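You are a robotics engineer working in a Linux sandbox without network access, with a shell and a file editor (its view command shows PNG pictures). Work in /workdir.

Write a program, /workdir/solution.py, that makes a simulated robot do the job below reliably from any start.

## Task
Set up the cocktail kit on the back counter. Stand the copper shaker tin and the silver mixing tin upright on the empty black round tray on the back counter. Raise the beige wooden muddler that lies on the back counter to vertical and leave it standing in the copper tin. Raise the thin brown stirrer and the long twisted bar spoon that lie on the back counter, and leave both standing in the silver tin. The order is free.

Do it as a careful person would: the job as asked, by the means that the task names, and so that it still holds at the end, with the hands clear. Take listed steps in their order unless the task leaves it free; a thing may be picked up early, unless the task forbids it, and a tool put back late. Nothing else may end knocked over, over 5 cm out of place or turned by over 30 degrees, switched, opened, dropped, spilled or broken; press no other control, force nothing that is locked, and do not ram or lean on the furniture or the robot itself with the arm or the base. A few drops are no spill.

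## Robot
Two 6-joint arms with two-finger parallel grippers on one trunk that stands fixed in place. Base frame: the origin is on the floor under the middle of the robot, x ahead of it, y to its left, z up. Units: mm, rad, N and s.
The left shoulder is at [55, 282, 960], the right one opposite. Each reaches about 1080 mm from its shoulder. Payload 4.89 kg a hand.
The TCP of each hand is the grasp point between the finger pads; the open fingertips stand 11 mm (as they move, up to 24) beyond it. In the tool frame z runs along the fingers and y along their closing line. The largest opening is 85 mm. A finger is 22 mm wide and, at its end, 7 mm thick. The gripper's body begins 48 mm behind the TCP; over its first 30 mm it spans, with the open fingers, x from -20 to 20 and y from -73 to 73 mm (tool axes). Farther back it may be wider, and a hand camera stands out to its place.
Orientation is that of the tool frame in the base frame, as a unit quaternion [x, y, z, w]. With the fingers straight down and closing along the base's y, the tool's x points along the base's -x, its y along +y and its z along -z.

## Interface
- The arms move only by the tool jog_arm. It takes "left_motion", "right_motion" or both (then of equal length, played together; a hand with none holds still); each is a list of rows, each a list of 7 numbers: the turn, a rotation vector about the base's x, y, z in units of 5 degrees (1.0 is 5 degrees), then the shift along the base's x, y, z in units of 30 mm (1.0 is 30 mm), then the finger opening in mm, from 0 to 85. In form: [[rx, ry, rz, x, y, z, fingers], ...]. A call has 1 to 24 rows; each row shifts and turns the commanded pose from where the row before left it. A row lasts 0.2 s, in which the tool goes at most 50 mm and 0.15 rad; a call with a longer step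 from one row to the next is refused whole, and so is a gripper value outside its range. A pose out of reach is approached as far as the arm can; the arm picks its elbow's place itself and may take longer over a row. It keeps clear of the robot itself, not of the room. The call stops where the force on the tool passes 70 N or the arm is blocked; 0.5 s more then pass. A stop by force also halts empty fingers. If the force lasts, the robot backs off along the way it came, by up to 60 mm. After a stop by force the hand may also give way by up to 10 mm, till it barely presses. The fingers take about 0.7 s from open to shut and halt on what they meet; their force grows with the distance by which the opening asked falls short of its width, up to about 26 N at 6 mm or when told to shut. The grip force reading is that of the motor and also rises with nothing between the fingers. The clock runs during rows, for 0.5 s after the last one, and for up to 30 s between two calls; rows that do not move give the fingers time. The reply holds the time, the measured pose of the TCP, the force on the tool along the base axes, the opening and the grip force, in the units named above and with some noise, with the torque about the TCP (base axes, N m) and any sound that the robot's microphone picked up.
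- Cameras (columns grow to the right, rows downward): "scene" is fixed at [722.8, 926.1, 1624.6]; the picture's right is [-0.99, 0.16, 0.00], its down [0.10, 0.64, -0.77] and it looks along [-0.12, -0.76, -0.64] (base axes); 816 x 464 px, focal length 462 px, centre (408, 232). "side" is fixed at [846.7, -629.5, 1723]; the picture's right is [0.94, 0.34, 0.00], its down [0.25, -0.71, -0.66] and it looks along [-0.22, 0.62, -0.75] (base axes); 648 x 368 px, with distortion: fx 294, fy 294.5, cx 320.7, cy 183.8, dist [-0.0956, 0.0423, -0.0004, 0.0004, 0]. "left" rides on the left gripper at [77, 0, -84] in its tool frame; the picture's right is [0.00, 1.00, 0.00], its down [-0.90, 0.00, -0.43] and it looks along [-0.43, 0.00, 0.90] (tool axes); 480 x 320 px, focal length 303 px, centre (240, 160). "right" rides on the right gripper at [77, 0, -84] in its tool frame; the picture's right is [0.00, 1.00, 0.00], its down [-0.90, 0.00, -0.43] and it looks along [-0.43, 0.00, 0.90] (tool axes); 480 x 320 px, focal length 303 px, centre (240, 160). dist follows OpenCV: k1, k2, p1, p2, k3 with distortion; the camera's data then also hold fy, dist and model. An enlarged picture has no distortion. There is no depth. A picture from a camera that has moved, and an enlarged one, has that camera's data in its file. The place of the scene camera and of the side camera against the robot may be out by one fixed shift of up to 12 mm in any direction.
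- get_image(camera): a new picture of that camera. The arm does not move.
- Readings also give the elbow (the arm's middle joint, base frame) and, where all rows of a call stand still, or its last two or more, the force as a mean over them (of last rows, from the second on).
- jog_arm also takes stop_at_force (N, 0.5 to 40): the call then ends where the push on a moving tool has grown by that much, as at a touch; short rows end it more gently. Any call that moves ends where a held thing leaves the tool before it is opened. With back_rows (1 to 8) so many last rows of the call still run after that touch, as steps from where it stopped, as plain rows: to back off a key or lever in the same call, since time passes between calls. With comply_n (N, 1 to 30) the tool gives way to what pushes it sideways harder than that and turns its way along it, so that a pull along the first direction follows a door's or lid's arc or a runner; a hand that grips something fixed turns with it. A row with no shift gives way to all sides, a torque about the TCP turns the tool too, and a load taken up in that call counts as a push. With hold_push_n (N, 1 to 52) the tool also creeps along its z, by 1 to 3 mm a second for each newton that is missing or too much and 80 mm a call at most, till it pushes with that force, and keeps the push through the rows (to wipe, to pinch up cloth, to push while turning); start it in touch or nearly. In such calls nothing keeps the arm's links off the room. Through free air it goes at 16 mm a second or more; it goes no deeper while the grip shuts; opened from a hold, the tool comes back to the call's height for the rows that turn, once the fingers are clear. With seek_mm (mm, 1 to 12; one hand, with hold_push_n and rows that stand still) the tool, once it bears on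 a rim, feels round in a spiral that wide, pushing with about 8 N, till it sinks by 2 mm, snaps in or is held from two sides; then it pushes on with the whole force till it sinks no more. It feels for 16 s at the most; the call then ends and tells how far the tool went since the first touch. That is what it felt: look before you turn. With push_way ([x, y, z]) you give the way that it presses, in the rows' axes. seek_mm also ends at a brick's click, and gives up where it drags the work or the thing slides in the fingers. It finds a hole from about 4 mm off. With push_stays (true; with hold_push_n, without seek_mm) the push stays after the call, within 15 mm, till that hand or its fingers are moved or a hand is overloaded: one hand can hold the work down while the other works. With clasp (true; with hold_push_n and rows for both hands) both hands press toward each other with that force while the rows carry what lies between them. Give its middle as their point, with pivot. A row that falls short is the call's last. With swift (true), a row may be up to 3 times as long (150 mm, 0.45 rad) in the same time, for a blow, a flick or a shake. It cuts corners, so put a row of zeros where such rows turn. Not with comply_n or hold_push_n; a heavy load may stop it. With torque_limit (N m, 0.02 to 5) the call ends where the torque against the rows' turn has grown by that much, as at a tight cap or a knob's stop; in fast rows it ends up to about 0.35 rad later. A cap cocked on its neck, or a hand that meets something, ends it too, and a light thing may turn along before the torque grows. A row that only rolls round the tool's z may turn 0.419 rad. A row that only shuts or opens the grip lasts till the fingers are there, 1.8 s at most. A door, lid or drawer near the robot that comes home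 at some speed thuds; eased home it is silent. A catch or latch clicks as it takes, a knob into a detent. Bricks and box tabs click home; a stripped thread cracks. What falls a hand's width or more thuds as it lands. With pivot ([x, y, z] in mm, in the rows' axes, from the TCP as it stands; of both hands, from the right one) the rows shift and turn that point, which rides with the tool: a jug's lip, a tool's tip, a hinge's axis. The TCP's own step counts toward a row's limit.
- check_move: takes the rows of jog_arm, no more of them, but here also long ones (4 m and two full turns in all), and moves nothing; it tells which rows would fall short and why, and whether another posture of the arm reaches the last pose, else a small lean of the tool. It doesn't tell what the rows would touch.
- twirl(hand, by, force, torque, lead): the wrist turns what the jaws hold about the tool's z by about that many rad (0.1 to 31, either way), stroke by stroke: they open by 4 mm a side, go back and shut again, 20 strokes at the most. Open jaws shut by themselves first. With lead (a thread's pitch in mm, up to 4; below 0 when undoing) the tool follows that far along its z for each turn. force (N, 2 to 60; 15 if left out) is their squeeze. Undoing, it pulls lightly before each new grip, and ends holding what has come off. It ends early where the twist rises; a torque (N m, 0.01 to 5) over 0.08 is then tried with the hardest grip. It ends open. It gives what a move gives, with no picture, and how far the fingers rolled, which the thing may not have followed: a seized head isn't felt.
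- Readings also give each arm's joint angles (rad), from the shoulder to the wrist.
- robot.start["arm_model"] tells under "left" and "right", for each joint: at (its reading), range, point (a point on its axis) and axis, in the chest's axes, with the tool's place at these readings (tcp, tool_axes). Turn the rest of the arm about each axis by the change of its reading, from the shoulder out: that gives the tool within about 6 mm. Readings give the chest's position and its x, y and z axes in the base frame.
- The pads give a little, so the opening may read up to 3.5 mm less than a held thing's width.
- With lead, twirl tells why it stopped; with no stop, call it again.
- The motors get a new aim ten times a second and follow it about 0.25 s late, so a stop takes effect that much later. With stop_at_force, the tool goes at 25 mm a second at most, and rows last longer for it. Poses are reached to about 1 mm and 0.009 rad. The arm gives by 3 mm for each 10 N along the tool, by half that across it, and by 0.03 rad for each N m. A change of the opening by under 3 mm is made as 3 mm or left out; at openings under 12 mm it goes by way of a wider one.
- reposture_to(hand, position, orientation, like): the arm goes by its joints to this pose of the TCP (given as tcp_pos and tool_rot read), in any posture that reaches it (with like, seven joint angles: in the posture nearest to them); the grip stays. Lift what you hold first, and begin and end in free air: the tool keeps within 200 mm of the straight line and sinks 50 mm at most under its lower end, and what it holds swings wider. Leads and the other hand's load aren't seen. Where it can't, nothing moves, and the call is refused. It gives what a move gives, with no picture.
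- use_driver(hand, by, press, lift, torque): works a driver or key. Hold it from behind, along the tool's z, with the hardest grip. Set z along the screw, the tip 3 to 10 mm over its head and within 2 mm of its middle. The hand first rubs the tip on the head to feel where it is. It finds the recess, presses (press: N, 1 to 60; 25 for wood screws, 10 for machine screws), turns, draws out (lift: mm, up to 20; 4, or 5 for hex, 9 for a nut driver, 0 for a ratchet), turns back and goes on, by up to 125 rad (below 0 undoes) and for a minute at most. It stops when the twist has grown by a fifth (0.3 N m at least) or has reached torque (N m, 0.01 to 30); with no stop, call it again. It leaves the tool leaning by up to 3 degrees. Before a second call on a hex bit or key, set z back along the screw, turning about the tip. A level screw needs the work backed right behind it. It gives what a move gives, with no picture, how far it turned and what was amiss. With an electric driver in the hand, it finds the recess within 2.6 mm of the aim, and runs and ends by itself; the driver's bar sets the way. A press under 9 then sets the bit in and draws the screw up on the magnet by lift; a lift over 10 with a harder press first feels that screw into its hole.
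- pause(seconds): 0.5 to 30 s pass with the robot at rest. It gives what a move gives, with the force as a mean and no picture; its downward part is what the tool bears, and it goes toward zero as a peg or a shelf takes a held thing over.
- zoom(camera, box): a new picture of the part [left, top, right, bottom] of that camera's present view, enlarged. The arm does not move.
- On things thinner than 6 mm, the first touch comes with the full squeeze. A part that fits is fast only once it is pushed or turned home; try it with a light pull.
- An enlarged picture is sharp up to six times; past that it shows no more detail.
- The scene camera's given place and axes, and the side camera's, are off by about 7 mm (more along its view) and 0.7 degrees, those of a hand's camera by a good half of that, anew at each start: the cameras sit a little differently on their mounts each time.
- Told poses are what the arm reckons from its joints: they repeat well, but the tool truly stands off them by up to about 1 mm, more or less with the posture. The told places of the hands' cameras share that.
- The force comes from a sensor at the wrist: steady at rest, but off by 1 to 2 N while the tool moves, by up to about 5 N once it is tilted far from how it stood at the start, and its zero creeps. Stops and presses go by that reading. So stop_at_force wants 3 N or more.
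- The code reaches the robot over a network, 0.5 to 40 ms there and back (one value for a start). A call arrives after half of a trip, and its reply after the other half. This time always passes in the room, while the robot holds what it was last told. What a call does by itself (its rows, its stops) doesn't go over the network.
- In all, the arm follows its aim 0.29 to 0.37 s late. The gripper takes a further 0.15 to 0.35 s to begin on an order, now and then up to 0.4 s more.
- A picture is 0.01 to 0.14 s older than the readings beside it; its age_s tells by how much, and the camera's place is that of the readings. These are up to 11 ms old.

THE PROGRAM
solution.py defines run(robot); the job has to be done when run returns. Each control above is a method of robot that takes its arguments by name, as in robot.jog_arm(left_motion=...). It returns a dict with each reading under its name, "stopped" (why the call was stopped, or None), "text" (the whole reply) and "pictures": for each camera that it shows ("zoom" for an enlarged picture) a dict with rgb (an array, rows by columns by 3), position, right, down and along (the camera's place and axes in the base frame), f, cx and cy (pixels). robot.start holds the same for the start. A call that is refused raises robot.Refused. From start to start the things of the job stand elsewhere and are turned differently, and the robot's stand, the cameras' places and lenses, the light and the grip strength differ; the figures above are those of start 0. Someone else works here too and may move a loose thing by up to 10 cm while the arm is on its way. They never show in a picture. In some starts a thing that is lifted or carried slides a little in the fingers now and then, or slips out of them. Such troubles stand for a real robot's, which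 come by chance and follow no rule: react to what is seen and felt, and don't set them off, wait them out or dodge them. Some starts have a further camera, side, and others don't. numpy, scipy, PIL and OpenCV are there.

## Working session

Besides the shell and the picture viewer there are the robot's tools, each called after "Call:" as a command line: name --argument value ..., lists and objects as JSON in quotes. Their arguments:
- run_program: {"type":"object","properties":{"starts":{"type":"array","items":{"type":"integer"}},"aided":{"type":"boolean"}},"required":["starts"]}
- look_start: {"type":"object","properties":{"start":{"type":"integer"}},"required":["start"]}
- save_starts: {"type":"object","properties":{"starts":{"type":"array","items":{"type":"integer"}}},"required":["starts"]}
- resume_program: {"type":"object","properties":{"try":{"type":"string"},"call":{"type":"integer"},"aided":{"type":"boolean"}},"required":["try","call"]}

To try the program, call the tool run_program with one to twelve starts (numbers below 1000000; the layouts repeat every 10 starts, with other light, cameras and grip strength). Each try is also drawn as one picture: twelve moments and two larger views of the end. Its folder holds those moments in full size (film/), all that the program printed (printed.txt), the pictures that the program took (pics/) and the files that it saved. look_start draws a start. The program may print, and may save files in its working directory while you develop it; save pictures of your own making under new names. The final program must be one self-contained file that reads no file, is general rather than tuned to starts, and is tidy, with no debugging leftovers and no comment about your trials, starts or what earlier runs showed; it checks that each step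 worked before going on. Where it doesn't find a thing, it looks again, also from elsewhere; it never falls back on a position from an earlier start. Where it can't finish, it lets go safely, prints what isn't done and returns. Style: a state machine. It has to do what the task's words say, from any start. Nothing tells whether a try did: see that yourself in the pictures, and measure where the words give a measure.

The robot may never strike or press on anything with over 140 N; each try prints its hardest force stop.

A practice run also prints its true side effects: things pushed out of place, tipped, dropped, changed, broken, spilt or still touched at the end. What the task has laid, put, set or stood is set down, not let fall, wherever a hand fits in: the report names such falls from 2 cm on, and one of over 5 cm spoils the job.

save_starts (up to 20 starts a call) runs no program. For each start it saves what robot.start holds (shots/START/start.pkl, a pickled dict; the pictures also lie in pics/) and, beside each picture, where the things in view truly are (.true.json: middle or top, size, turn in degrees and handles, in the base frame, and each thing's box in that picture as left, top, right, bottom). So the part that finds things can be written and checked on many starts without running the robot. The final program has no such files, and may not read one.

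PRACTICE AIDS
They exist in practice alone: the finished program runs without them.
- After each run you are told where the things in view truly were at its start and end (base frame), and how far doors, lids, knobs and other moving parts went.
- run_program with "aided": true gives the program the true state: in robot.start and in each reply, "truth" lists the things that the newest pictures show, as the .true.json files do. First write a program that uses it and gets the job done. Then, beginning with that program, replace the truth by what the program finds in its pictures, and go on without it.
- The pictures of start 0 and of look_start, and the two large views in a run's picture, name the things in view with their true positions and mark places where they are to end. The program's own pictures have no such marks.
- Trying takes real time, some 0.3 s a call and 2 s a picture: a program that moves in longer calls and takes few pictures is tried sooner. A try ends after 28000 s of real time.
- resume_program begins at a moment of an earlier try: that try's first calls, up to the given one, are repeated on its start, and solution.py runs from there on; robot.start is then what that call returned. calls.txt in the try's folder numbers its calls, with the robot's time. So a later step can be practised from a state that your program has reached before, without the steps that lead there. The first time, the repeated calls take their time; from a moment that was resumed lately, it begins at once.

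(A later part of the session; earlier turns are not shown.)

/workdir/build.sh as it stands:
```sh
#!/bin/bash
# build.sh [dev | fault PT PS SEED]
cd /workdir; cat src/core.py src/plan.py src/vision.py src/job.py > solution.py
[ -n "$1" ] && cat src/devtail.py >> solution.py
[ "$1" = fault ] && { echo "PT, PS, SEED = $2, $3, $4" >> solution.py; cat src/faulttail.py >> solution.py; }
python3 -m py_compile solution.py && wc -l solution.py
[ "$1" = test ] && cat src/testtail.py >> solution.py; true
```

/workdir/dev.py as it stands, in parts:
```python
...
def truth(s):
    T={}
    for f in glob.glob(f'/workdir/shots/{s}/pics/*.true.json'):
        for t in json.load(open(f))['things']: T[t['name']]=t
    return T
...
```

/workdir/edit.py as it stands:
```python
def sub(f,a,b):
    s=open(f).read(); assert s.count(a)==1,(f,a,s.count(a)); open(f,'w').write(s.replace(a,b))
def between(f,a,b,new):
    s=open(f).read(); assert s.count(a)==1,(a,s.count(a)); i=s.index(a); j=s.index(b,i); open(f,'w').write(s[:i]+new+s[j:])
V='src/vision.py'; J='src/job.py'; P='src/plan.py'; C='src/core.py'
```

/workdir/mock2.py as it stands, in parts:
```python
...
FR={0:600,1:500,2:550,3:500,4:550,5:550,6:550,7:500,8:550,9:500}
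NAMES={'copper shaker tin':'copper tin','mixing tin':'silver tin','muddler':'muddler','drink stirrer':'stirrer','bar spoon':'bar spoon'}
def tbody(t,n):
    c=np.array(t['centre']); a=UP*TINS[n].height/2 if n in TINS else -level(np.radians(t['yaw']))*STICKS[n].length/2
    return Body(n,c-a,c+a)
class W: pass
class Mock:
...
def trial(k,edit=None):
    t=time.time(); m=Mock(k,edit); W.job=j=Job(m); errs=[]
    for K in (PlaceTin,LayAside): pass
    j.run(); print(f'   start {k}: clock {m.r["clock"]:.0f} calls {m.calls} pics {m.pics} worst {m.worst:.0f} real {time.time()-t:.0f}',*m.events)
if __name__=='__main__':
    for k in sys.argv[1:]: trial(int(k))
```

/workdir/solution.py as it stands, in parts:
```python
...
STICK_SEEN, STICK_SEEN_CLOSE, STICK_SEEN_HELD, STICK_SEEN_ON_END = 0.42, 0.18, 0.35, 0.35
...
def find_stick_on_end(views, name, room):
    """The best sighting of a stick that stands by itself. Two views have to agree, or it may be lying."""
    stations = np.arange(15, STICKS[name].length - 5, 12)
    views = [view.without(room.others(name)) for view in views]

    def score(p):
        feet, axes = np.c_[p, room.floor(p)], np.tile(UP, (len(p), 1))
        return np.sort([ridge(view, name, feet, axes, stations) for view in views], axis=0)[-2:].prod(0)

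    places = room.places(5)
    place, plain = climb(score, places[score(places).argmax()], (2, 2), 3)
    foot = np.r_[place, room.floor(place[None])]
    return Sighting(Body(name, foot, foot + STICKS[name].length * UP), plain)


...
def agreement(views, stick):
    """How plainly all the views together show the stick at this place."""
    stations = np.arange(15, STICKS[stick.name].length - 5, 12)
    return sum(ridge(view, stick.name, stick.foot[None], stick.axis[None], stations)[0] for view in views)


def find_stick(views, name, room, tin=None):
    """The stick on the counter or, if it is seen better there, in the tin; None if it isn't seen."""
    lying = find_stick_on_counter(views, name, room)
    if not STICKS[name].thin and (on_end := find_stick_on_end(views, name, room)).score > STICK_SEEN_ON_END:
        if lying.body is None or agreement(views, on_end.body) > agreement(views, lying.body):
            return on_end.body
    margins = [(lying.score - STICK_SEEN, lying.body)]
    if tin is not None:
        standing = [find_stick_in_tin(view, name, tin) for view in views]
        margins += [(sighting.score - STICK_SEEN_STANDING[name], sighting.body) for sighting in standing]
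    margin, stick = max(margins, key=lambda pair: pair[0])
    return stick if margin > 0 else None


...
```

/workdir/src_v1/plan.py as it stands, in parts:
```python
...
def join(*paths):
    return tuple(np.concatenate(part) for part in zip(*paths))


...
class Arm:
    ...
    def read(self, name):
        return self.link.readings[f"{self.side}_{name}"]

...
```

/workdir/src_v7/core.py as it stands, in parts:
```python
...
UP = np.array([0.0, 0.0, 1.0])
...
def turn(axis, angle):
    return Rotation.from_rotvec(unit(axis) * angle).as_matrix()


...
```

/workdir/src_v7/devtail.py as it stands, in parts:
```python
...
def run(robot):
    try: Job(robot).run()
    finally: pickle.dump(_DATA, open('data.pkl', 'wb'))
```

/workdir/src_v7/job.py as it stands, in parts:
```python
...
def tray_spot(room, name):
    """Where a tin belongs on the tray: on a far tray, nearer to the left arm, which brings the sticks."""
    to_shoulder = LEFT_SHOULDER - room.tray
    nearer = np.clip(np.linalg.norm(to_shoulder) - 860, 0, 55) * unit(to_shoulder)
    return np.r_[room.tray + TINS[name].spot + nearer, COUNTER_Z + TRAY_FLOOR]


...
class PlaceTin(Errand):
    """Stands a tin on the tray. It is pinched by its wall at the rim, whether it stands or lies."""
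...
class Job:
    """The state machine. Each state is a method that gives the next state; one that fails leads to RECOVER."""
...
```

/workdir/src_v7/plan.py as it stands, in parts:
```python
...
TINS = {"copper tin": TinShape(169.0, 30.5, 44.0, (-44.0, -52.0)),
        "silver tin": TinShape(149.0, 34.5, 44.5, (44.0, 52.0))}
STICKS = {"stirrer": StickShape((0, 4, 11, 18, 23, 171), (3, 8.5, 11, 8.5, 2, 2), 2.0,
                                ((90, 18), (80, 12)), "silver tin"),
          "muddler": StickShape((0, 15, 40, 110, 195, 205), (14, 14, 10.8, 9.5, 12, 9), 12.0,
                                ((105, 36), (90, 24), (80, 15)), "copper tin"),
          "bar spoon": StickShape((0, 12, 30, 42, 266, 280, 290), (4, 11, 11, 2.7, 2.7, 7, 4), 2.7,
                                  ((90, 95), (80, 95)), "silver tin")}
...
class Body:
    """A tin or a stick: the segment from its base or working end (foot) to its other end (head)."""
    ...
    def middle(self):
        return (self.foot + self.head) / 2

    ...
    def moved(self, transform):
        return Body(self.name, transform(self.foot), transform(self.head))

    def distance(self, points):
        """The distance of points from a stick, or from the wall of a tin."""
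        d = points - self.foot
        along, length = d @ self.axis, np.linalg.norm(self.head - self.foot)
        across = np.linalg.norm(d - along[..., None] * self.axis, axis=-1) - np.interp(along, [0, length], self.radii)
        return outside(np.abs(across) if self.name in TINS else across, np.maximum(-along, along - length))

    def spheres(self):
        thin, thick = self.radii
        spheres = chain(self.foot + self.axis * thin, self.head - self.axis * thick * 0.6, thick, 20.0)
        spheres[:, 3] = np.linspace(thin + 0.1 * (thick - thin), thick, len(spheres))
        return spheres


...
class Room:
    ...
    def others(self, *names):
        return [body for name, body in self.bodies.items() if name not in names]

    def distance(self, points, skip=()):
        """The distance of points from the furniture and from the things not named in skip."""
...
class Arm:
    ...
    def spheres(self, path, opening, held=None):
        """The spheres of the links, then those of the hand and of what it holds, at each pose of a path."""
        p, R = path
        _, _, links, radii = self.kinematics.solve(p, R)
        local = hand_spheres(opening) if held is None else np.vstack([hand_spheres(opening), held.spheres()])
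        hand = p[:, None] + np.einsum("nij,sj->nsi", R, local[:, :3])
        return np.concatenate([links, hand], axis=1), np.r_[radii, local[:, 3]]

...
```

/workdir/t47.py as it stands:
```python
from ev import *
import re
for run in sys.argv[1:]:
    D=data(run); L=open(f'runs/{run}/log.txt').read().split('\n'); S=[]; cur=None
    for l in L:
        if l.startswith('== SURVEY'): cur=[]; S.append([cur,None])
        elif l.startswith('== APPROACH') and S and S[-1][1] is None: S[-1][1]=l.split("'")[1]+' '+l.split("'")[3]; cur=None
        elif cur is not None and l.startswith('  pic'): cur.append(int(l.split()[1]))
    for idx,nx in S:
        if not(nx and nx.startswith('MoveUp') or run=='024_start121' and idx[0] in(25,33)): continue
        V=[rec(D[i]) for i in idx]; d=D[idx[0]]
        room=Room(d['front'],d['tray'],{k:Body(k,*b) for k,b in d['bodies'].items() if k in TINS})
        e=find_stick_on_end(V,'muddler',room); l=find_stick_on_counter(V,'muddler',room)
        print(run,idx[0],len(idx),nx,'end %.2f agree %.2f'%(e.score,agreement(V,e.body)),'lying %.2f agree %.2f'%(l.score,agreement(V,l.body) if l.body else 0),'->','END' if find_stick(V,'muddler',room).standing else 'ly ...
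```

Call:
run_program --starts '[126,127,128,129,130,131,132,133,134,135,136,137]'

```text
start 126: the program ran to its end; ended at 263 s after 130 calls; force stops 0; side effects: none; picture: runs/025_start126/film.png
truly, at the start (base frame, mm): copper shaker tin middle [616.0, -8.0, 985.0], turned 100.0 degrees; medium round tray middle [715.0, -270.0, 913.0], turned -90.0 degrees; mixing tin middle [762.0, -24.0, 975.0], turned -15.0 degrees; muddler middle [603.0, 158.0, 914.0], turned -120.0 degrees; drink stirrer middle [766.0, 161.0, 902.0], turned 154.0 degrees; bar spoon middle [694.0, 460.0, 904.0], turned 80.0 degrees
truly, at the end (base frame, mm): copper shaker tin middle [669.0, -322.0, 990.0], turned 109.0 degrees; medium round tray middle [715.0, -270.0, 913.0], turned -90.0 degrees; mixing tin middle [753.0, -216.0, 980.0], turned -16.0 degrees; muddler middle [682.0, -322.0, 1011.0], turned 150.0 degrees; drink stirrer middle [759.0, -220.0, 987.0], turned 146.0 degrees; bar spoon middle [783.0, -230.0, 1041.0], turned 143.0 degrees; water glass middle [716.0, -584.0, 1053.0], turned -129.0 degrees
The cocktail kit is set up.

start 127: the program ran to its end; ended at 407 s after 202 calls; force stops 0; side effects: none; picture: runs/025_start127/film.png
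truly, at the start (base frame, mm): copper shaker tin middle [598.0, -17.0, 985.0], turned -165.0 degrees; medium round tray middle [665.0, -270.0, 913.0], turned -90.0 degrees; mixing tin middle [753.0, 18.0, 975.0], turned -143.0 degrees; muddler middle [560.0, 244.0, 914.0], turned 73.0 degrees; drink stirrer middle [754.0, 214.0, 902.0], turned -92.0 degrees; bar spoon middle [660.0, 300.0, 904.0], turned -90.0 degrees
truly, at the end (base frame, mm): copper shaker tin middle [617.0, -326.0, 990.0], turned -156.0 degrees; medium round tray middle [665.0, -270.0, 913.0], turned -90.0 degrees; mixing tin middle [705.0, -220.0, 980.0], turned -174.0 degrees; muddler middle [631.0, -328.0, 1012.0], turned 157.0 degrees; drink stirrer middle [705.0, -232.0, 987.0], turned 141.0 degrees; bar spoon middle [734.0, -235.0, 1041.0], turned 142.0 degrees; water glass middle [666.0, -584.0, 1053.0], turned -129.0 degrees
APPROACH: the silver tin has been moved
CARRY: the bar spoon slipped out of the fingers
CARRY: the left arm did not get to [ 644.   22. 1142.]: stopped in row 16 (left hand): the held thing left the tool; the commanded pose is now the measured one
The cocktail kit is set up.

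start 128: the program ran to its end; ended at 315 s after 153 calls; force stops 0; side effects: none; picture: runs/025_start128/film.png
truly, at the start (base frame, mm): copper shaker tin middle [638.0, 62.0, 985.0], turned -21.0 degrees; medium round tray middle [715.0, -270.0, 913.0], turned -90.0 degrees; mixing tin middle [808.0, -4.0, 975.0], turned -109.0 degrees; muddler middle [629.0, 212.0, 914.0], turned 143.0 degrees; drink stirrer middle [750.0, 329.0, 902.0], turned 4.0 degrees; bar spoon middle [677.0, 507.0, 904.0], turned -136.0 degrees
truly, at the end (base frame, mm): copper shaker tin middle [671.0, -321.0, 990.0], turned -17.0 degrees; medium round tray middle [715.0, -270.0, 913.0], turned -90.0 degrees; mixing tin middle [757.0, -216.0, 980.0], turned -139.0 degrees; muddler middle [683.0, -323.0, 1011.0], turned 156.0 degrees; drink stirrer middle [762.0, -221.0, 987.0], turned 151.0 degrees; bar spoon middle [787.0, -229.0, 1041.0], turned 145.0 degrees; water glass middle [716.0, -584.0, 1053.0], turned -129.0 degrees
APPROACH: the stirrer has been moved
The cocktail kit is set up.

start 129: the program ran to its end; ended at 316 s after 151 calls; force stops 0; side effects: none; picture: runs/025_start129/film.png
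truly, at the start (base frame, mm): copper shaker tin middle [615.0, -31.0, 985.0], turned 98.0 degrees; medium round tray middle [665.0, -270.0, 913.0], turned -90.0 degrees; mixing tin middle [747.0, 10.0, 975.0], turned -73.0 degrees; muddler middle [545.0, 355.0, 914.0], turned 69.0 degrees; drink stirrer middle [600.0, 150.0, 902.0], turned -162.0 degrees; bar spoon middle [659.0, 432.0, 904.0], turned -93.0 degrees
truly, at the end (base frame, mm): copper shaker tin middle [621.0, -324.0, 990.0], turned 106.0 degrees; medium round tray middle [665.0, -270.0, 913.0], turned -90.0 degrees; mixing tin middle [703.0, -217.0, 980.0], turned -72.0 degrees; muddler middle [633.0, -325.0, 1011.0], turned 163.0 degrees; drink stirrer middle [712.0, -216.0, 987.0], turned 153.0 degrees; bar spoon middle [732.0, -233.0, 1041.0], turned 163.0 degrees; water glass middle [666.0, -584.0, 1053.0], turned -129.0 degrees
CARRY: the muddler slipped out of the fingers
The cocktail kit is set up.

start 130: the program ran to its end; ended at 347 s after 169 calls; force stops 0; side effects: none; picture: runs/025_start130/film.png
truly, at the start (base frame, mm): copper shaker tin middle [686.0, 96.0, 985.0], turned -62.0 degrees; medium round tray middle [724.0, -199.0, 913.0], turned 91.0 degrees; mixing tin middle [831.0, 54.0, 975.0], turned -70.0 degrees; muddler middle [704.0, 299.0, 914.0], turned 74.0 degrees; drink stirrer middle [853.0, 281.0, 902.0], turned 70.0 degrees; bar spoon middle [624.0, 421.0, 904.0], turned -96.0 degrees
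truly, at the end (base frame, mm): copper shaker tin middle [685.0, -254.0, 990.0], turned -45.0 degrees; medium round tray middle [724.0, -199.0, 913.0], turned 91.0 degrees; mixing tin middle [766.0, -148.0, 980.0], turned -72.0 degrees; muddler middle [699.0, -254.0, 1011.0], turned 157.0 degrees; drink stirrer middle [776.0, -146.0, 987.0], turned 145.0 degrees; bar spoon middle [791.0, -171.0, 1041.0], turned 152.0 degrees; water glass middle [766.0, -534.0, 1053.0], turned -129.0 degrees; water glass middle [707.0, -584.0, 1053.0], turned -93.0 degrees
APPROACH: there is no room to grip the silver tin
APPROACH: there is no room to grip the silver tin
APPROACH: the muddler is not seen where it should be
The cocktail kit is set up.

start 131: the program ran to its end; ended at 325 s after 167 calls; force stops 0; side effects: none; picture: runs/025_start131/film.png
truly, at the start (base frame, mm): copper shaker tin middle [567.0, 70.0, 985.0], turned -124.0 degrees; medium round tray middle [636.0, -351.0, 913.0], turned 3.0 degrees; mixing tin middle [704.0, 16.0, 975.0], turned 77.0 degrees; muddler middle [581.0, 267.0, 914.0], turned -94.0 degrees; drink stirrer middle [721.0, 320.0, 902.0], turned 84.0 degrees; bar spoon middle [660.0, 250.0, 904.0], turned -90.0 degrees
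truly, at the end (base frame, mm): copper shaker tin middle [587.0, -400.0, 990.0], turned -110.0 degrees; medium round tray middle [636.0, -351.0, 913.0], turned 3.0 degrees; mixing tin middle [675.0, -298.0, 980.0], turned 92.0 degrees; muddler middle [586.0, -397.0, 1011.0], turned -42.0 degrees; drink stirrer middle [679.0, -306.0, 987.0], turned 153.0 degrees; bar spoon middle [705.0, -312.0, 1040.0], turned 146.0 degrees
APPROACH: the copper tin has been moved
CARRY: the silver tin has slid in the fingers
The cocktail kit is set up.

start 132: the program ran to its end; ended at 277 s after 132 calls; force stops 0; side effects: none; picture: runs/025_start132/film.png
truly, at the start (base frame, mm): copper shaker tin middle [631.0, 52.0, 985.0], turned 164.0 degrees; medium round tray middle [693.0, -197.0, 913.0], turned 94.0 degrees; mixing tin middle [811.0, 114.0, 975.0], turned 167.0 degrees; muddler middle [597.0, 396.0, 914.0], turned 94.0 degrees; drink stirrer middle [799.0, 312.0, 902.0], turned 81.0 degrees; bar spoon middle [710.0, 300.0, 904.0], turned -90.0 degrees
truly, at the end (base frame, mm): copper shaker tin middle [648.0, -248.0, 990.0], turned 166.0 degrees; medium round tray middle [693.0, -197.0, 913.0], turned 94.0 degrees; mixing tin middle [736.0, -141.0, 980.0], turned 164.0 degrees; muddler middle [662.0, -250.0, 1011.0], turned 159.0 degrees; drink stirrer middle [741.0, -148.0, 987.0], turned 148.0 degrees; bar spoon middle [765.0, -157.0, 1041.0], turned 141.0 degrees; water glass middle [716.0, -584.0, 1053.0], turned -129.0 degrees
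The cocktail kit is set up.

start 133: the program ran to its end; ended at 261 s after 131 calls; force stops 0; side effects: none; picture: runs/025_start133/film.png
truly, at the start (base frame, mm): copper shaker tin middle [598.0, 28.0, 985.0], turned -42.0 degrees; medium round tray middle [665.0, -270.0, 913.0], turned -90.0 degrees; mixing tin middle [762.0, 122.0, 975.0], turned 7.0 degrees; muddler middle [537.0, 236.0, 914.0], turned 106.0 degrees; drink stirrer middle [745.0, 360.0, 902.0], turned 116.0 degrees; bar spoon middle [643.0, 398.0, 904.0], turned -90.0 degrees
truly, at the end (base frame, mm): copper shaker tin middle [616.0, -320.0, 990.0], turned -41.0 degrees; medium round tray middle [665.0, -270.0, 913.0], turned -90.0 degrees; mixing tin middle [704.0, -215.0, 980.0], turned -21.0 degrees; muddler middle [627.0, -327.0, 1011.0], turned 152.0 degrees; drink stirrer middle [712.0, -213.0, 987.0], turned 160.0 degrees; bar spoon middle [735.0, -227.0, 1040.0], turned 164.0 degrees; water glass middle [666.0, -584.0, 1053.0], turned -129.0 degrees
The cocktail kit is set up.

start 134: the program ran to its end; ended at 487 s after 242 calls; force stops 0; side effects: none; picture: runs/025_start134/film.png
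truly, at the start (base frame, mm): copper shaker tin middle [626.0, 28.0, 985.0], turned -64.0 degrees; medium round tray middle [680.0, -273.0, 913.0], turned -3.0 degrees; mixing tin middle [772.0, 9.0, 975.0], turned -135.0 degrees; muddler middle [585.0, 434.0, 914.0], turned 108.0 degrees; drink stirrer middle [784.0, 352.0, 902.0], turned 64.0 degrees; bar spoon middle [690.0, 209.0, 904.0], turned 9.0 degrees
truly, at the end (base frame, mm): copper shaker tin middle [633.0, -325.0, 990.0], turned -68.0 degrees; medium round tray middle [680.0, -273.0, 913.0], turned -3.0 degrees; mixing tin middle [712.0, -219.0, 980.0], turned -148.0 degrees; muddler middle [629.0, -320.0, 1011.0], turned -33.0 degrees; drink stirrer middle [716.0, -226.0, 988.0], turned 149.0 degrees; bar spoon middle [741.0, -235.0, 1040.0], turned 144.0 degrees; water glass middle [716.0, -584.0, 1053.0], turned -129.0 degrees
APPROACH: the copper tin has been moved
CARRY: the stirrer slipped out of the fingers
CARRY: the muddler slipped out of the fingers
CARRY: the bar spoon slipped out of the fingers
CARRY: the bar spoon slipped out of the fingers
The cocktail kit is set up.

start 135: the program ran to its end; ended at 289 s after 135 calls; force stops 0; side effects: none; picture: runs/025_start135/film.png
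truly, at the start (base frame, mm): copper shaker tin middle [589.0, 55.0, 985.0], turned -156.0 degrees; medium round tray middle [715.0, -220.0, 913.0], turned -90.0 degrees; mixing tin middle [731.0, 114.0, 975.0], turned -37.0 degrees; muddler middle [623.0, 236.0, 913.0], turned -6.0 degrees; drink stirrer middle [778.0, 302.0, 902.0], turned 84.0 degrees; bar spoon middle [685.0, 434.0, 904.0], turned -178.0 degrees
truly, at the end (base frame, mm): copper shaker tin middle [669.0, -273.0, 990.0], turned -151.0 degrees; medium round tray middle [715.0, -220.0, 913.0], turned -90.0 degrees; mixing tin middle [756.0, -166.0, 980.0], turned -62.0 degrees; muddler middle [681.0, -274.0, 1011.0], turned 153.0 degrees; drink stirrer middle [762.0, -170.0, 987.0], turned 151.0 degrees; bar spoon middle [789.0, -173.0, 1042.0], turned 151.0 degrees; water glass middle [716.0, -534.0, 1053.0], turned -129.0 degrees; water glass middle [657.0, -584.0, 1053.0], turned -93.0 degrees
The cocktail kit is set up.

start 136: the program ran to its end; ended at 285 s after 144 calls; force stops 0; side effects: none; picture: runs/025_start136/film.png
truly, at the start (base frame, mm): copper shaker tin middle [616.0, -8.0, 985.0], turned 100.0 degrees; medium round tray middle [715.0, -270.0, 913.0], turned -90.0 degrees; mixing tin middle [762.0, -24.0, 975.0], turned -15.0 degrees; muddler middle [603.0, 158.0, 914.0], turned -120.0 degrees; drink stirrer middle [766.0, 161.0, 902.0], turned 154.0 degrees; bar spoon middle [694.0, 460.0, 904.0], turned 80.0 degrees
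truly, at the end (base frame, mm): copper shaker tin middle [670.0, -323.0, 990.0], turned 108.0 degrees; medium round tray middle [715.0, -270.0, 913.0], turned -90.0 degrees; mixing tin middle [755.0, -218.0, 980.0], turned -11.0 degrees; muddler middle [685.0, -323.0, 1011.0], turned 159.0 degrees; drink stirrer middle [760.0, -225.0, 987.0], turned 146.0 degrees; bar spoon middle [783.0, -235.0, 1041.0], turned 141.0 degrees; water glass middle [716.0, -584.0, 1053.0], turned -129.0 degrees
APPROACH: the copper tin has been moved
The cocktail kit is set up.

start 137: the program ran to its end; ended at 482 s after 243 calls; force stops 0; side effects: none; picture: runs/025_start137/film.png
truly, at the start (base frame, mm): copper shaker tin middle [598.0, -17.0, 985.0], turned -165.0 degrees; medium round tray middle [665.0, -270.0, 913.0], turned -90.0 degrees; mixing tin middle [753.0, 18.0, 975.0], turned -143.0 degrees; muddler middle [560.0, 244.0, 914.0], turned 73.0 degrees; drink stirrer middle [754.0, 214.0, 902.0], turned -92.0 degrees; bar spoon middle [660.0, 300.0, 904.0], turned -90.0 degrees
truly, at the end (base frame, mm): copper shaker tin middle [627.0, -325.0, 990.0], turned -147.0 degrees; medium round tray middle [665.0, -270.0, 913.0], turned -90.0 degrees; mixing tin middle [707.0, -220.0, 980.0], turned -140.0 degrees; muddler middle [643.0, -323.0, 1012.0], turned 162.0 degrees; drink stirrer middle [716.0, -219.0, 987.0], turned 152.0 degrees; bar spoon middle [733.0, -239.0, 1041.0], turned 157.0 degrees; water glass middle [666.0, -584.0, 1053.0], turned -129.0 degrees
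APPROACH: the copper tin has been moved
CARRY: the muddler slipped out of the fingers
CARRY: the bar spoon slipped out of the fingers
CARRY: the bar spoon slipped out of the fingers
CARRY: the bar spoon slipped out of the fingers
The cocktail kit is set up.
```

```bash
cd /workdir; grep -n -B5 -A16 "FAILED the left arm did not get" runs/025_start127/log.txt | cut -c1-200
```

```text
329-== CARRY ('StandStick', 'bar spoon', 'left')
330-  287.5 l 1  [777.9, -104.4, 928.5] F [-1.0, -0.2, -0.3] gap 4.0   
331-  289.3 l 6  [749.0, -76.1, 929.0] F [-0.9, -0.3, -0.5] gap 4.0   
332-  290.9 l 5  [749.6, -76.0, 973.1] F [-1.0, -0.4, -0.5] gap 4.0   
333-  296.2 l 16  [643.7, 21.5, 1141.6] F [-1.5, -1.1, -1.8] gap 4.0 stopped in row 16 (left hand): the held thing left the tool; the commanded pose is now the  
334:FAILED the left arm did not get to [ 644.   22. 1142.]: stopped in row 16 (left hand): the held thing left the tool; the commanded pose is now the measured one
335-== RECOVER ('StandStick', 'bar spoon', 'left')
336-  299.6 l 13  [632.2, 64.3, 1060.6] F [-0.6, -1.1, 2.6] gap 4.0   
337-  302.8 l 13  [619.7, 111.1, 971.6] F [-1.0, 0.1, 1.5] gap 3.6   
338-  304.8 l 5 feel [620.7, 110.8, 935.4] F [-0.1, 0.0, 1.0] gap 3.6   
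339-  307.4 l 15 feel [621.1, 110.6, 925.7] F [-0.6, -0.6, 1.1] gap 3.6 stopped in row 11 (left hand): the force on the tool changed by as much as was asked; the   
340-  309.0 l 3  [621.1, 110.5, 925.6] F [-0.4, -0.6, 0.3] gap 26.8   
341-  311.4 l 9  [620.6, 110.6, 1015.9] F [-0.3, -0.4, -0.2] gap 26.8   
342-== SURVEY None
343-  314.7 l 13  [478.0, 460.7, 1240.8] F [-0.5, -0.5, -0.3] gap 85.1   
344-  318.1 r 14  [477.4, -260.6, 1240.3] F [-0.7, -0.4, 1.3] gap 85.1   
345-  pic 44 left
346-  pic 45 right
347-  320.7 l 10  [477.5, 169.7, 1239.8] F [-0.8, 0.0, -0.3] gap 85.1   
348-  pic 46 left
349-  323.4 l 10  [478.0, 461.2, 1239.7] F [-0.6, -0.7, -0.3] gap 85.1   
350-  325.8 r 9  [477.6, -20.1, 1239.7] F [-1.2, -0.5, 0.5] gap 85.1   
```

```bash
cd /workdir && grep -n "^== APPROACH\|FAILED\|find_again\|^== CHECK\|^== GRASP" runs/025_start130/log.txt | cut -c1-130 | head -34
```

```text
34:== APPROACH ('PlaceTin', 'copper tin', 'right')
39:      find_again cop [688, 95, 900]->[688, 95, 1069]
44:      find_again cop [688, 95, 900]->[688, 95, 1069]
45:== GRASP ('PlaceTin', 'copper tin', 'right')
63:== CHECK ('PlaceTin', 'copper tin', 'right')
68:      find_again cop [680, -251, 905]->[680, -251, 1074]
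70:== APPROACH ('PlaceTin', 'silver tin', 'right')
75:      find_again sil [834, 55, 900]->[834, 55, 1049]
76:FAILED there is no room to grip the silver tin
107:== APPROACH ('PlaceTin', 'silver tin', 'right')
112:      find_again sil [834, 54, 900]->[834, 54, 1049]
113:FAILED there is no room to grip the silver tin
144:== APPROACH ('PlaceTin', 'silver tin', 'left')
150:      find_again sil [830, 54, 900]->[830, 54, 1049]
155:      find_again sil [830, 54, 900]->[830, 54, 1049]
156:== GRASP ('PlaceTin', 'silver tin', 'left')
174:== CHECK ('PlaceTin', 'silver tin', 'left')
179:      find_again sil [765, -148, 905]->[765, -148, 1054]
208:== APPROACH ('StandStick', 'stirrer', 'left')
212:      find_again sti [883, 365, 902]->[826, 204, 902]
215:      find_again sti [883, 365, 902]->[826, 204, 902]
216:== GRASP ('StandStick', 'stirrer', 'left')
232:      find_again sil [770, -144, 905]->[770, -144, 1054]
240:== CHECK ('StandStick', 'stirrer', 'left')
245:      find_again sil [769, -144, 905]->[769, -144, 1054]
248:== APPROACH ('StandStick', 'muddler', 'left')
252:      find_again mud [731, 398, 912]->[676, 200, 912]
255:FAILED the muddler is not seen where it should be
291:== APPROACH ('StandStick', 'muddler', 'left')
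295:      find_again mud [656, 394, 912]->[636, 190, 912]
298:      find_again mud [656, 394, 912]->[636, 190, 912]
299:== GRASP ('StandStick', 'muddler', 'left')
312:      find_again cop [682, -246, 905]->[682, -246, 1074]
320:== CHECK ('StandStick', 'muddler', 'left')
```

```bash
cd /workdir && sed -n 1,30p mock2.py | cut -c1-200; cat > t48.py <<'E'
from mock2 import *
lay=int(sys.argv[1]); n=sys.argv[2]
m=Mock(lay,lambda room:None); j=Job(m); W.job=j
true=m.room if hasattr(m,'room') else W.room
j.room.front=true.front; j.room.tray=true.tray
print('front',true.front,'tray',true.tray,n)
for depth in range(40,291,25):
    row=''
    for y in range(-40,421,40):
        p=np.array([true.front+depth,y,900.]); j.room.bodies={n:Body(n,p,p+TINS[n].height*UP)}
        if n=='silver tin': q=tray_spot(j.room,'copper tin'); j.room.bodies['copper tin']=Body('copper tin',q,q+169*UP)
        c=''
        for arm in (j.right,j.left):
            try: PlaceTin(arm,n); c+=arm.side[0]
            except Failed: c+='.'
        row+=c+' '
    print('%3d'%depth,row,flush=True)
E
(timeout 500 python3 t48.py 0 "silver tin" > /tmp/a.txt 2>&1 & timeout 500 python3 t48.py 1 "silver tin" > /tmp/b.txt 2>&1; wait); cat /tmp/a.txt /tmp/b.txt
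```

```text
# kinematic stand-in with perfect sight: checks the planning and the state machine
import sys,time,dev
exec(''.join(open(f'/workdir/src/{f}.py').read() for f in ('core','plan','vision','job')))
FR={0:600,1:500,2:550,3:500,4:550,5:550,6:550,7:500,8:550,9:500}
NAMES={'copper shaker tin':'copper tin','mixing tin':'silver tin','muddler':'muddler','drink stirrer':'stirrer','bar spoon':'bar spoon'}
def tbody(t,n):
    c=np.array(t['centre']); a=UP*TINS[n].height/2 if n in TINS else -level(np.radians(t['yaw']))*STICKS[n].length/2
    return Body(n,c-a,c+a)
class W: pass
class Mock:
    class Refused(Exception): pass
    def __init__(s,k,edit=None):
        s.start=dev.load(k); T={**dev.truth(k%10),**dev.truth(k%10+10)}
        s.r={k:v for k,v in s.start.items() if k not in('pictures','arm_model')}
        s.room=W.room=Room(FR[k%10],np.array(T['medium round tray']['centre'][:2]),{NAMES[n]:tbody(t,NAMES[n]) for n,t in T.items() if n in NAMES})
        if edit: edit(s.room)
        s.held={}; s.calls=0; s.pics=0; s.worst=99; s.events=[]; W.m=s
    def pose(s,h): return Pose(np.array(s.r[h+'_tcp_pos']),Rotation.from_quat(s.r[h+'_tool_rot']).as_matrix())
    def low(s,h):
        P=s.pose(h); g=s.r[h+'_finger_gap']; pts=[P.to_base([x,0,fingertip(g)]) for x in (-11,11)]
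        z=min(p[2]-s.room.floor(p[None,:2])[0] for p in pts if p[0]>s.room.front) if max(p[0] for p in pts)>s.room.front else 99
        if h in s.held:
            b=s.held[h].moved(P.to_base); f=s.room.floor(b.foot[None,:2])[0]
            if b.standing: z=min(z,b.foot[2]-f-(3 if b.name in STICKS else 0))
            else: z=min(z,b.foot[2]-f-(b.radii[0] if b.name in TINS else STICKS[b.name].radius))
        return z
    def jog_arm(s,stop_at_force=None,**k):
        s.calls+=1; s.r['stopped']=None
        for h in('left','right'):
            for r in k.get(h+'_motion') or []:
front 600 tray [ 724. -199.] silver tin
 40 rl rl rl rl rl rl rl rl .l .l .l .l 
 65 rl rl rl rl rl rl rl rl .l .l .l .l 
 90 rl rl rl rl rl rl rl .l .l .l .l .l 
115 rl rl rl rl rl rl rl .l .l .l .l .l 
140 rl rl rl rl rl rl .l .l .l .l .l .l 
165 rl rl rl rl rl .l .l .l .l .l .l .l 
190 rl rl rl rl .l .l .l .l .l .l .l .l 
215 rl rl rl rl .l .l .l .l .l .l .l .l 
240 rl rl rl .l .l .l .l .l .l .l .l .l 
265 rl .l .l .l .l .l .l .l .l .l .l .l 
290 .l .l .l .l .l .l .l .l .l .l .l .l 
front 500 tray [ 636. -351.] silver tin
 40 r. r. r. r. r. r. r. r. r. r. r. r. 
 65 r. r. r. r. r. r. r. r. r. r. r. r. 
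 90 r. r. r. r. r. r. r. r. r. r. r. r. 
115 r. r. r. r. r. r. r. r. r. r. r. r. 
140 r. r. r. r. r. r. r. r. r. r. r. r. 
165 r. r. r. r. r. r. r. r. r. r. r. r. 
190 r. r. r. r. r. r. r. r. r. r. r. .. 
215 r. r. r. r. r. r. r. r. r. r. r. .. 
240 r. r. r. r. r. r. r. r. r. r. .. .. 
265 r. r. r. r. r. r. r. r. r. r. .. .. 
290 r. r. r. r. r. r. r. r. r. .. .. .. 
```

```bash
cd /workdir && cat > cross.py <<'E'
import sys,io,contextlib
from mock2 import *
DY={0:50,1:-50,5:50}
def lay(k):
    T={**dev.truth(k),**dev.truth(k+10)}; o=np.array([FR[k],DY.get(k,0),0.])
    return np.array(T['medium round tray']['centre'][:2])-o[:2],{NAMES[n]:tbody(t,NAMES[n]).moved(lambda p:p-o) for n,t in T.items() if n in NAMES}
LAY=[lay(k) for k in range(10)]
def case(seed,F=None):
    rng=np.random.default_rng(seed); note=[]
    def edit(room):
        o=np.array([F or rng.choice([500,550,600]),rng.choice([-50,0,0,50]),0.])
        while True:
            room.front=float(o[0]); room.tray=LAY[rng.integers(10)][0]+o[:2]; room.bodies={}
            for n in (*TINS,*STICKS):
                b=LAY[rng.integers(10)][1][n]; sh=np.r_[rng.uniform(-10,10),rng.uniform(-30,30),0]+o; R=turn(UP,rng.uniform(-.15,.15)); c=b.middle
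                room.bodies[n]=b.moved(lambda p:c+sh+R@(p-c))
            ok=all((room.distance(b.spheres()[:,:3],(b.name,'counter'))-b.spheres()[:,3]).min()>12 and b.spheres()[:,0].min()>room.front+5 for b in room.others())
            if ok: break
        note.append(f'F{o[0]:.0f} dy{o[1]:.0f} tray{room.tray.round()} '+' '.join(f'{n[:3]}({b.middle[0]-o[0]:.0f},{b.middle[1]:.0f})' for n,b in room.bodies.items()))
    m=Mock(seed%10,edit); W.job=j=Job(m); out=io.StringIO()
    with contextlib.redirect_stdout(out):
        try: j.run()
        except AssertionError as e: print('ASSERT',e)
    return out.getvalue().strip().split('\n'),note,m
if __name__=='__main__':
    a,b=map(int,sys.argv[1:3]); F=int(sys.argv[3]) if len(sys.argv)>3 else None; bad=0
    for seed in range(a,b):
        L,note,m=case(seed,F)
        if len(L)>1 or 'set up' not in L[-1] or m.worst<0:
            bad+='set up' not in L[-1]; print(seed,*note,'|',L[0][:70] if len(L)>1 else '',len(L),L[-1][:60],f'worst {m.worst:.0f}',flush=True)
    print('failed',bad,'of',b-a)
E
sed -n 30,75p mock2.py | cut -c1-170 | tail -24; (timeout 560 python3 cross.py 0 36 > /tmp/a.txt 2>&1 & timeout 560 python3 cross.py 100 130 600 > /tmp/b.txt 2>&1; wait); cat /tmp/a.txt /tmp/b.txt | cut -c1-250
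```

```text
                if stop_at_force and r[5]<0 and s.low(h)<0:
                    s.r[h+'_tcp_pos'][2]-=s.low(h); s.r['stopped']='force'; break
        s.r['clock']+=0.5
        return dict(s.r)
    def get_image(s,camera): s.pics+=1; return dict(pictures={camera:None})
class View:
    def __init__(s,*a): pass
    def without(s,*a): return s
Arm.view=lambda s,p:View()
camera_error=lambda *a:np.zeros(3)
find_front=lambda v:W.room.front
find_tray=lambda v,r:W.room.tray
find_tin=lambda v,n,r:W.room.bodies[n]
find_again=lambda v,b,r:W.room.bodies[b.name]
find_held_tin=find_held_stick=lambda v,b,h:Sighting(W.room.bodies[b.name],1)
find_stick_on_counter=lambda v,n,r:Sighting(W.room.bodies[n],1.0-W.room.bodies[n].standing)
find_stick_in_tin=lambda v,n,t:Sighting(W.room.bodies[n],1.0*W.room.bodies[n].standing)
find_stick_on_end=lambda v,n,r:Sighting(W.room.bodies[n],1.0*(W.room.bodies[n].standing and not in_its_tin(W.room,n)))
def trial(k,edit=None):
    t=time.time(); m=Mock(k,edit); W.job=j=Job(m); errs=[]
    for K in (PlaceTin,LayAside): pass
    j.run(); print(f'   start {k}: clock {m.r["clock"]:.0f} calls {m.calls} pics {m.pics} worst {m.worst:.0f} real {time.time()-t:.0f}',*m.events)
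if __name__=='__main__':
    for k in sys.argv[1:]: trial(int(k))
failed 0 of 36
failed 0 of 30
```

```bash
cd /workdir && sed -i 's/^def trial(k,edit=None):/agreement=lambda v,b:1.0*(b is not W.room.bodies[b.name])+1\n_fs=find_stick\ndef find_stick(v,n,r,tin=None): return W.room.bodies[n] if W.room.bodies[n].standing and not in_its_tin(W.room,n) else _fs(v,n,r,tin)\ndef trial(k,edit=None):/' mock2.py; (timeout 570 python3 cross.py 36 84 > /tmp/a.txt 2>&1 & timeout 570 python3 cross.py 130 172 600 > /tmp/b.txt 2>&1; wait); cat /tmp/a.txt /tmp/b.txt | cut -c1-250
```

```text
failed 0 of 48
failed 0 of 42
```

```bash
cd /workdir && sed -n '11,285p' src/vision.py
```

```text
def blur(image, sigma):
    return cv2.GaussianBlur(image, (0, 0), sigma)


class View:
    """A picture with its camera. Spheres (x, y, z, radius) that stand in the way are masked out."""

    def __init__(self, picture, blockers=()):
        self.eye = np.array(picture["position"], float)
        self.axes = np.array([picture["right"], picture["down"], picture["along"]], float)
        self.focal, self.centre = picture["f"], np.array([picture["cx"], picture["cy"]]) - 0.5
        red, green, blue = np.moveaxis(np.log(picture["rgb"].astype(np.float32) + 10), -1, 0)
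        self.light, self.redness = (red + 2 * green + blue) / 4, red - green
        self.warmth = red - blue - np.float32(np.percentile(red - blue, 25))
        self.clear = np.ones(self.light.shape, np.float32)
        self.cache = {}
        for *centre, radius in blockers:
            depth = (centre - self.eye) @ self.axes[2]
            if depth > max(radius, 0.4 * np.linalg.norm(centre - self.eye)):
                cv2.circle(self.clear, tuple(map(int, self.project(np.array(centre)))),
                           int(self.focal * radius / depth), 0, -1)

    def project(self, points):
        local = (points - self.eye) @ self.axes.T
        return self.centre + self.focal * local[..., :2] / np.maximum(local[..., 2:], 1.0)

    def pixel_size(self, points):
        """The size in mm of a pixel at these points."""
        return float(np.median(np.linalg.norm(points - self.eye, axis=-1))) / self.focal

    def without(self, bodies, front=None):
        """This view with the bodies masked out and, given the counter's front, all but the free counter top."""
        view = copy.copy(self)
        view.clear, view.cache = self.clear.copy(), {}
        for body in bodies:
            ring = CIRCLE @ frame(body.axis, (0.6, 0.7, 0.4)).T
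            ends = (body.foot - 4 * body.axis, body.head + 4 * body.axis)
            outline = np.vstack([end + ring * (radius + 5) for end, radius in zip(ends, body.radii)])
            outline = outline[(outline - self.eye) @ self.axes[2] > 10]
            if len(outline) > 2:
                cv2.fillConvexPoly(view.clear, cv2.convexHull(self.project(outline).astype(np.int32)), 0)
        if front is not None:
            pixels = np.moveaxis(np.indices(self.clear.shape)[::-1], 0, -1)
            rays = (pixels - self.centre) / self.focal @ self.axes[:2] + self.axes[2]
            depth = self.eye[0] + rays[..., 0] * (COUNTER_Z - self.eye[2]) / np.minimum(rays[..., 2], -1e-3) - front
            view.clear[(depth < 5) | (depth > GLASS_DEPTH)] = 0
        return view

    def sample(self, image, points):
        """The image where these points show, zero outside."""
        flat = self.project(points).reshape(-1, 2).astype(np.float32)
        padded = np.resize(flat, (-(-len(flat) // 1024), 1024, 2))
        values = cv2.remap(image, padded, None, cv2.INTER_LINEAR)
        return values.reshape(-1, *image.shape[2:])[:len(flat)].reshape(*points.shape[:-1], *image.shape[2:])

    def edges(self, sigma):
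        """Per pixel: the direction of the edge as a doubled angle, as long as it is plain (0 to 1), and the mask."""
        if 0 not in self.cache:
            tensor = 0
            for channel in (blur(self.light, 0.7), 0.5 * blur(self.warmth, 1.0)):
                gy, gx = np.gradient(channel)
                tensor = tensor + blur(np.dstack([gy * gy - gx * gx, -2 * gx * gy, gx * gx + gy * gy]), 0.7)
            strength = np.sqrt(tensor[..., 2:]) + 1e-6
            direction = tensor[..., :2] / strength / (strength + 2 * np.percentile(strength, 30) + 0.01)
            self.cache[0] = np.dstack([direction * self.clear[..., None], self.clear]).astype(np.float32)
        if sigma not in self.cache:
            self.cache[sigma] = blur(self.cache[0], sigma)
        return self.cache[sigma]

    def support(self, curves, spread):
        """For each piece of the curves: how well an edge runs along it within spread mm, and if it is in view."""
        dx, dy = np.moveaxis(unit(np.diff(self.project(curves), axis=-2)), -1, 0)
        sigma = round(spread / self.pixel_size(curves[..., 0, :]))
        cos, sin, clear = np.moveaxis(self.sample(self.edges(sigma), (curves[..., 1:, :] + curves[..., :-1, :]) / 2),
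                                      -1, 0)
        return cos * (dx * dx - dy * dy) + sin * 2 * dx * dy, clear

    def mark(self, name, pixel):
        """What sets a stick off from its surroundings (by about 1), the mask, and the width of the blur in mm."""
        sigma = max(0.8, round((3.6 if name == "bar spoon" else 1.6) / pixel) / 2)
        if (name, sigma) not in self.cache:
            if name == "bar spoon":
                image = np.sqrt(np.maximum(cv2.cornerMinEigenVal(self.light, 3, 3), 0)) / 0.08
            elif name == "stirrer":
                image = (self.redness + 0.4 * self.warmth) / 0.12
            else:
                image = (np.minimum(self.warmth, 0.45) + 0.5 * self.light) / 0.35
            self.cache[name, sigma] = np.dstack([blur(image, sigma), self.clear])
        return self.cache[name, sigma], sigma * pixel


@dataclass
class Sighting:
    body: Body
    score: float
    seen: float = 1.0    # the part of it that was in view


def grid(*ranges):
    return np.stack(np.meshgrid(*[np.arange(*r) for r in ranges], indexing="ij"), -1).reshape(-1, len(ranges))


def peaks(candidates, scores, apart, count):
    """The best candidates that lie apart from each other."""
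    scores, found = scores.copy(), []
    for _ in range(count):
        found.append(candidates[scores.argmax()])
        scores[(np.abs(candidates - found[-1]) < apart).all(1)] = -np.inf
    return found


def climb(score, start, steps, rounds):
    """Raises score, which takes rows of parameters, from start by a search on ever finer grids."""
    best, steps = np.array(start, float), np.array(steps, float)
    span = 2 if len(best) <= 3 else 1
    moves = grid(*[(-span, span + 1)] * len(best))
    moves = moves[np.argsort(np.abs(moves).sum(1), kind="stable")]
    for _ in range(rounds):
        for _ in range(6):
            scores = score(best + moves * steps)
            move = moves[scores.argmax()]
            best += move * steps
            if np.abs(move).max() < span:
                break
        steps /= 2
    return best, float(scores.max())


# ---------------------------------------------------------------- finding the counter, the tray and the tins

def camera_error(view, hand, gap):
    """How far a hand's camera sits from its told place (tool axes), by the light side faces of the fingers."""
    tip, inner, outer, length = fingertip(gap), gap / 2 + 1.8, gap / 2 + 7.1, 35.0
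    along, across = np.linspace(tip - length + 3, tip - 3, 6), np.linspace(inner + 1.2, outer - 1.2, 3)
    border = [[11, y, z, 0, way, 0] for y, way in ((inner, 1), (outer, -1)) for z in along]
    border += [[11, y, z, 0, 0, way] for z, way in ((tip - length, 1.6), (tip, -1.6)) for y in across]
    points, inward = np.hsplit(np.vstack([border, np.array(border) * [1, -1, 1, 1, -1, 1]]), 2)
    light = np.dstack([blur(view.light, 0.8), np.ones_like(view.light)])

    def contrast(shifts, inset=0.5):
        on, off = (view.sample(light, hand.to_base(points + way * inset * inward - shifts[:, None])) for way in (1, -1))
        return np.where(off[..., 1] > 0.99, np.tanh((on - off)[..., 0] / 0.4), 0.7).mean(1)

    shifts = grid((-12, 12.5), (-10, 10.5), (-12, 16.5))
    error, score = climb(contrast, shifts[contrast(shifts, 0.9).argmax()], (0.5, 0.5, 0.5), 3)
    return error if score > 0.7 else np.zeros(3)


def mean_support(views, curves, spread):
    """The mean support of each curve in the views; a curve that is hardly in view gets little."""
    support, clear = np.sum([view.support(curves, spread) for view in views], axis=(0, -1))
    return support / (clear + 10)


def find_front(views):
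    """The x of the counter's front edge: the farthest long straight line before the bare top."""
    xs = np.arange(380.0, 760.0)
    lines = np.stack(np.broadcast_arrays(xs[:, None], np.arange(-500.0, 700.0, 15.0), COUNTER_Z), axis=-1)
    plain = xs[mean_support(views, lines, 0) > 0.36]
    return float(plain.max()) if len(plain) else None


def find_tray(views, room):
    """The middle (x, y) of the tray, near where it was if it was seen before; trays of glasses look cluttered."""
    def rim(p, spread=0):
        return mean_support(views, np.c_[p, np.full(len(p), COUNTER_Z + TRAY_RIM)][:, None] + TRAY_RADIUS * CIRCLE,
                            spread)

    def clutter(p):
        floor = np.r_[p, COUNTER_Z] + np.vstack([radius * CIRCLE for radius in (30, 60, 90, 115)])
        edges = np.vstack([view.sample(view.edges(0), floor) for view in views])
        return np.hypot(edges[:, 0], edges[:, 1]).sum() / (edges[:, 2].sum() + 1)

    places = room.places(6, room.tray, 130)
    fits = [climb(rim, place, (3, 3), 3) for place in peaks(places, rim(places, 2.5), 40, 5)]
    if room.tray is None:
        fits = [(place, support) for place, support in fits if clutter(place) < 0.33]
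    place, support = max(fits, key=lambda fit: fit[1], default=(None, 0.0))
    return place if support > TRAY_SEEN else None


def tin_support(views, shape, feet, axes, spread, pieces=48):
    """How well the edges in the views follow the outline of a tin at each place, and its highlights if it lies."""
    total = seen = 0
    lying = axes[:, 2:] < 0.6
    for view in views:
        rise = ((view.eye - feet) * axes).sum(1, keepdims=True)
        out = view.eye - feet - rise * axes
        girth = shape.radius(rise)
        graze = np.arccos(np.clip(girth / (np.linalg.norm(out, axis=1, keepdims=True) + 1e-6), -1, 1))
        out = unit(out)
        side = np.cross(axes, out)

        def wall(angle, height):
            return (feet[:, None] + height[..., None] * axes[:, None]
                    + (shape.radius(height) * np.cos(angle))[..., None] * out[:, None]
                    + (shape.radius(height) * np.sin(angle))[..., None] * side[:, None])

        sweep, run = np.linspace(-1, 1, pieces + 1)[None], np.linspace(0, shape.height, pieces // 3 + 1)[None]
        curves = [(wall(sweep * np.where(rise > shape.height, math.pi, graze), run[:, -1:]), 1.0),
                  (wall(sweep[:, ::4] * np.where(rise < 0, math.pi, graze), run[:, :1]), graze / 2),
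                  (wall(graze, run), graze > 0), (wall(-graze, run), graze > 0)]
        if lying.any():
            curves += [(wall(part * graze, run), 0.5 * lying * (graze > 0)) for part in (-0.45, -0.15, 0.15, 0.45)]
        for curve, weight in curves:
            support, clear = view.support(curve, spread)
            total, seen = total + (support * weight).sum(1), seen + (clear * weight).sum(1)
    return total / (seen + 0.5 * pieces)


def best_tin(views, name, placing, candidates, steps, doubt=lambda p: 0):
    """The best sighting of a tin near the candidates, which placing turns into feet and axes."""
    shape = TINS[name]

    def score(p, spread=0, pieces=48):
        return tin_support(views, shape, *placing(p), spread, pieces) - doubt(p)

    def coloured(tin):
        points = np.linspace(tin.foot, tin.head, 12)[:, None] + 28 * CIRCLE[::8]
        warmth, clear = np.sum([view.sample(np.dstack([view.warmth * view.clear, view.clear]), points)
                                for view in views], axis=(0, 1, 2))
        return warmth > 0.42 * clear if name == "copper tin" else warmth < 0.52 * clear

    steps = np.array(steps, float)
    batches = np.array_split(candidates, len(candidates) // 9000 + 1)
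    rough = np.concatenate([score(batch, steps[0], 24) for batch in batches])
    found = [Sighting(None, 0.0)]
    for start in peaks(candidates, rough, 7 * steps, 6):
        fit, support = climb(score, climb(lambda p: score(p, steps[0] / 2), start, steps, 1)[0], steps / 2, 3)
        (foot,), (axis,) = placing(fit[None])
        tin = Body(name, foot, foot + axis * shape.height)
        if coloured(tin):
            found.append(Sighting(tin, support))
    return max(found, key=lambda sighting: sighting.score)


def find_standing_tin(views, name, room, places):
    def placing(p):
        return np.c_[p, room.floor(p)], np.tile(UP, (len(p), 1))

    return best_tin(views, name, placing, places, (2.5, 2.5))


def find_fallen_tin(views, name, places, yaws):
    """A tin that lies on its side, perhaps with one end on the tray's rim."""
    shape = TINS[name]

    def placing(p):
        x, y, yaw, tilt, lift = p.T
        slope = shape.taper + np.clip(tilt, -0.2, 0.2)
        axes = np.c_[np.cos(yaw) * np.cos(slope), np.sin(yaw) * np.cos(slope), np.sin(slope)]
        half = axes[:, 2] * shape.height / 2
        z = np.maximum(shape.foot * np.cos(slope) + half, shape.mouth * np.cos(slope) - half) + np.clip(lift, 0, 12)
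        return np.c_[x, y, COUNTER_Z + z] - axes * shape.height / 2, axes

    attitudes = np.array([(yaw, 0, 2) for yaw in yaws])
    candidates = np.c_[np.repeat(places, len(attitudes), axis=0), np.tile(attitudes, (len(places), 1))]
    return best_tin(views, name, placing, candidates, (5, 5, 0.06, 0.06, 3))


def find_tin(views, name, room):
    """The tin, standing or fallen, anywhere on the counter apart from the other one; None if it isn't seen."""
    def vacant(places):
        for other in room.others(name):
            places = places[np.linalg.norm(places - other.middle[:2], axis=1) > 65]
        return places

    standing = find_standing_tin(views, name, room, vacant(room.places(6)))
    if standing.score < TIN_SEEN_PLAINLY:
        fallen = find_fallen_tin([view.without([], room.front) for view in views], name, vacant(room.places(12)),
                                 np.arange(0, math.tau, 0.175))
        if fallen.score > max(TIN_SEEN_PLAINLY, standing.score + 0.14):
            return fallen.body
    return standing.body if standing.score > TIN_SEEN else None
```

```bash
cd /workdir && cat > /tmp/e.py <<'E'
import sys; sys.path.insert(0,'/workdir')
from edit import *
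sub(V,'''    if not STICKS[name].thin and (on_end := find_stick_on_end(views, name, room)).score > STICK_SEEN_ON_END:
        if lying.body is None or agreement(views, on_end.body) > agreement(views, lying.body):
            return on_end.body
''','''    if not STICKS[name].thin:
        on_end, rival = find_stick_on_end(views, name, room), agreement(views, lying.body) if lying.body else 0.0
        if on_end.score > STICK_SEEN_ON_END and agreement(views, on_end.body) > rival:
            return on_end.body
''')
sub(V,'''    """The best sighting of a stick that stands by itself. Two views have to agree, or it may be lying."""''','''    """The best sighting of a stick that stands by itself, on which two views have to agree."""''')
E
python3 /tmp/e.py && timeout 300 python3 t47.py 024_start121 024_start116 | cut -c1-120; ./build.sh && cp -r src src_v8 && echo "long lines: $(awk 'length>120' solution.py | wc -l)"; grep -n -i "open(\|pickle\|truth\|debug\|DEV\|TODO\|trial\|start [0-9]\|run [0-9]" solution.py; python3 -m pyflakes solution.py 2>&1 | head -5; python3 - <<'E'
import ast,re
s=open('/workdir/solution.py').read(); t=ast.parse(s)
names=[n.name for n in ast.walk(t) if isinstance(n,(ast.FunctionDef,ast.ClassDef))]+[x.id for n in t.body if isinstance(n,ast.Assign) for tg in n.targets for x in ast.walk(tg) if isinstance(x,ast.Name)]
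print('used once only:',sorted({n for n in names if len(re.findall(r'\b'+n+r'\b',s))<2}))
E
md5sum solution.py
```

```text
024_start121 25 6 LayAside stirrer end 0.38 agree 1.36 lying 0.76 agree 3.32 -> lying
024_start121 33 8 StandStick muddler end 0.33 agree 1.49 lying 0.76 agree 4.22 -> lying
024_start116 29 4 MoveUpright muddler end 0.66 agree 1.66 lying 0.82 agree 0.98 -> END
1785 solution.py
long lines: 0
473:        for trial in range(400):
474:            if lack == 0 and (trial >= 150 or not best and risk == 0):
476:            spread = np.array([90.0, 90.0, 90.0 * (trial % 2), 0.3])
477:            if best and trial % 3:
python3.13: No module named pyflakes
used once only: ['finish', 'orient', 'recover']
e0f569c3956ac0ffe930fa208ab3d6ca  solution.py
```

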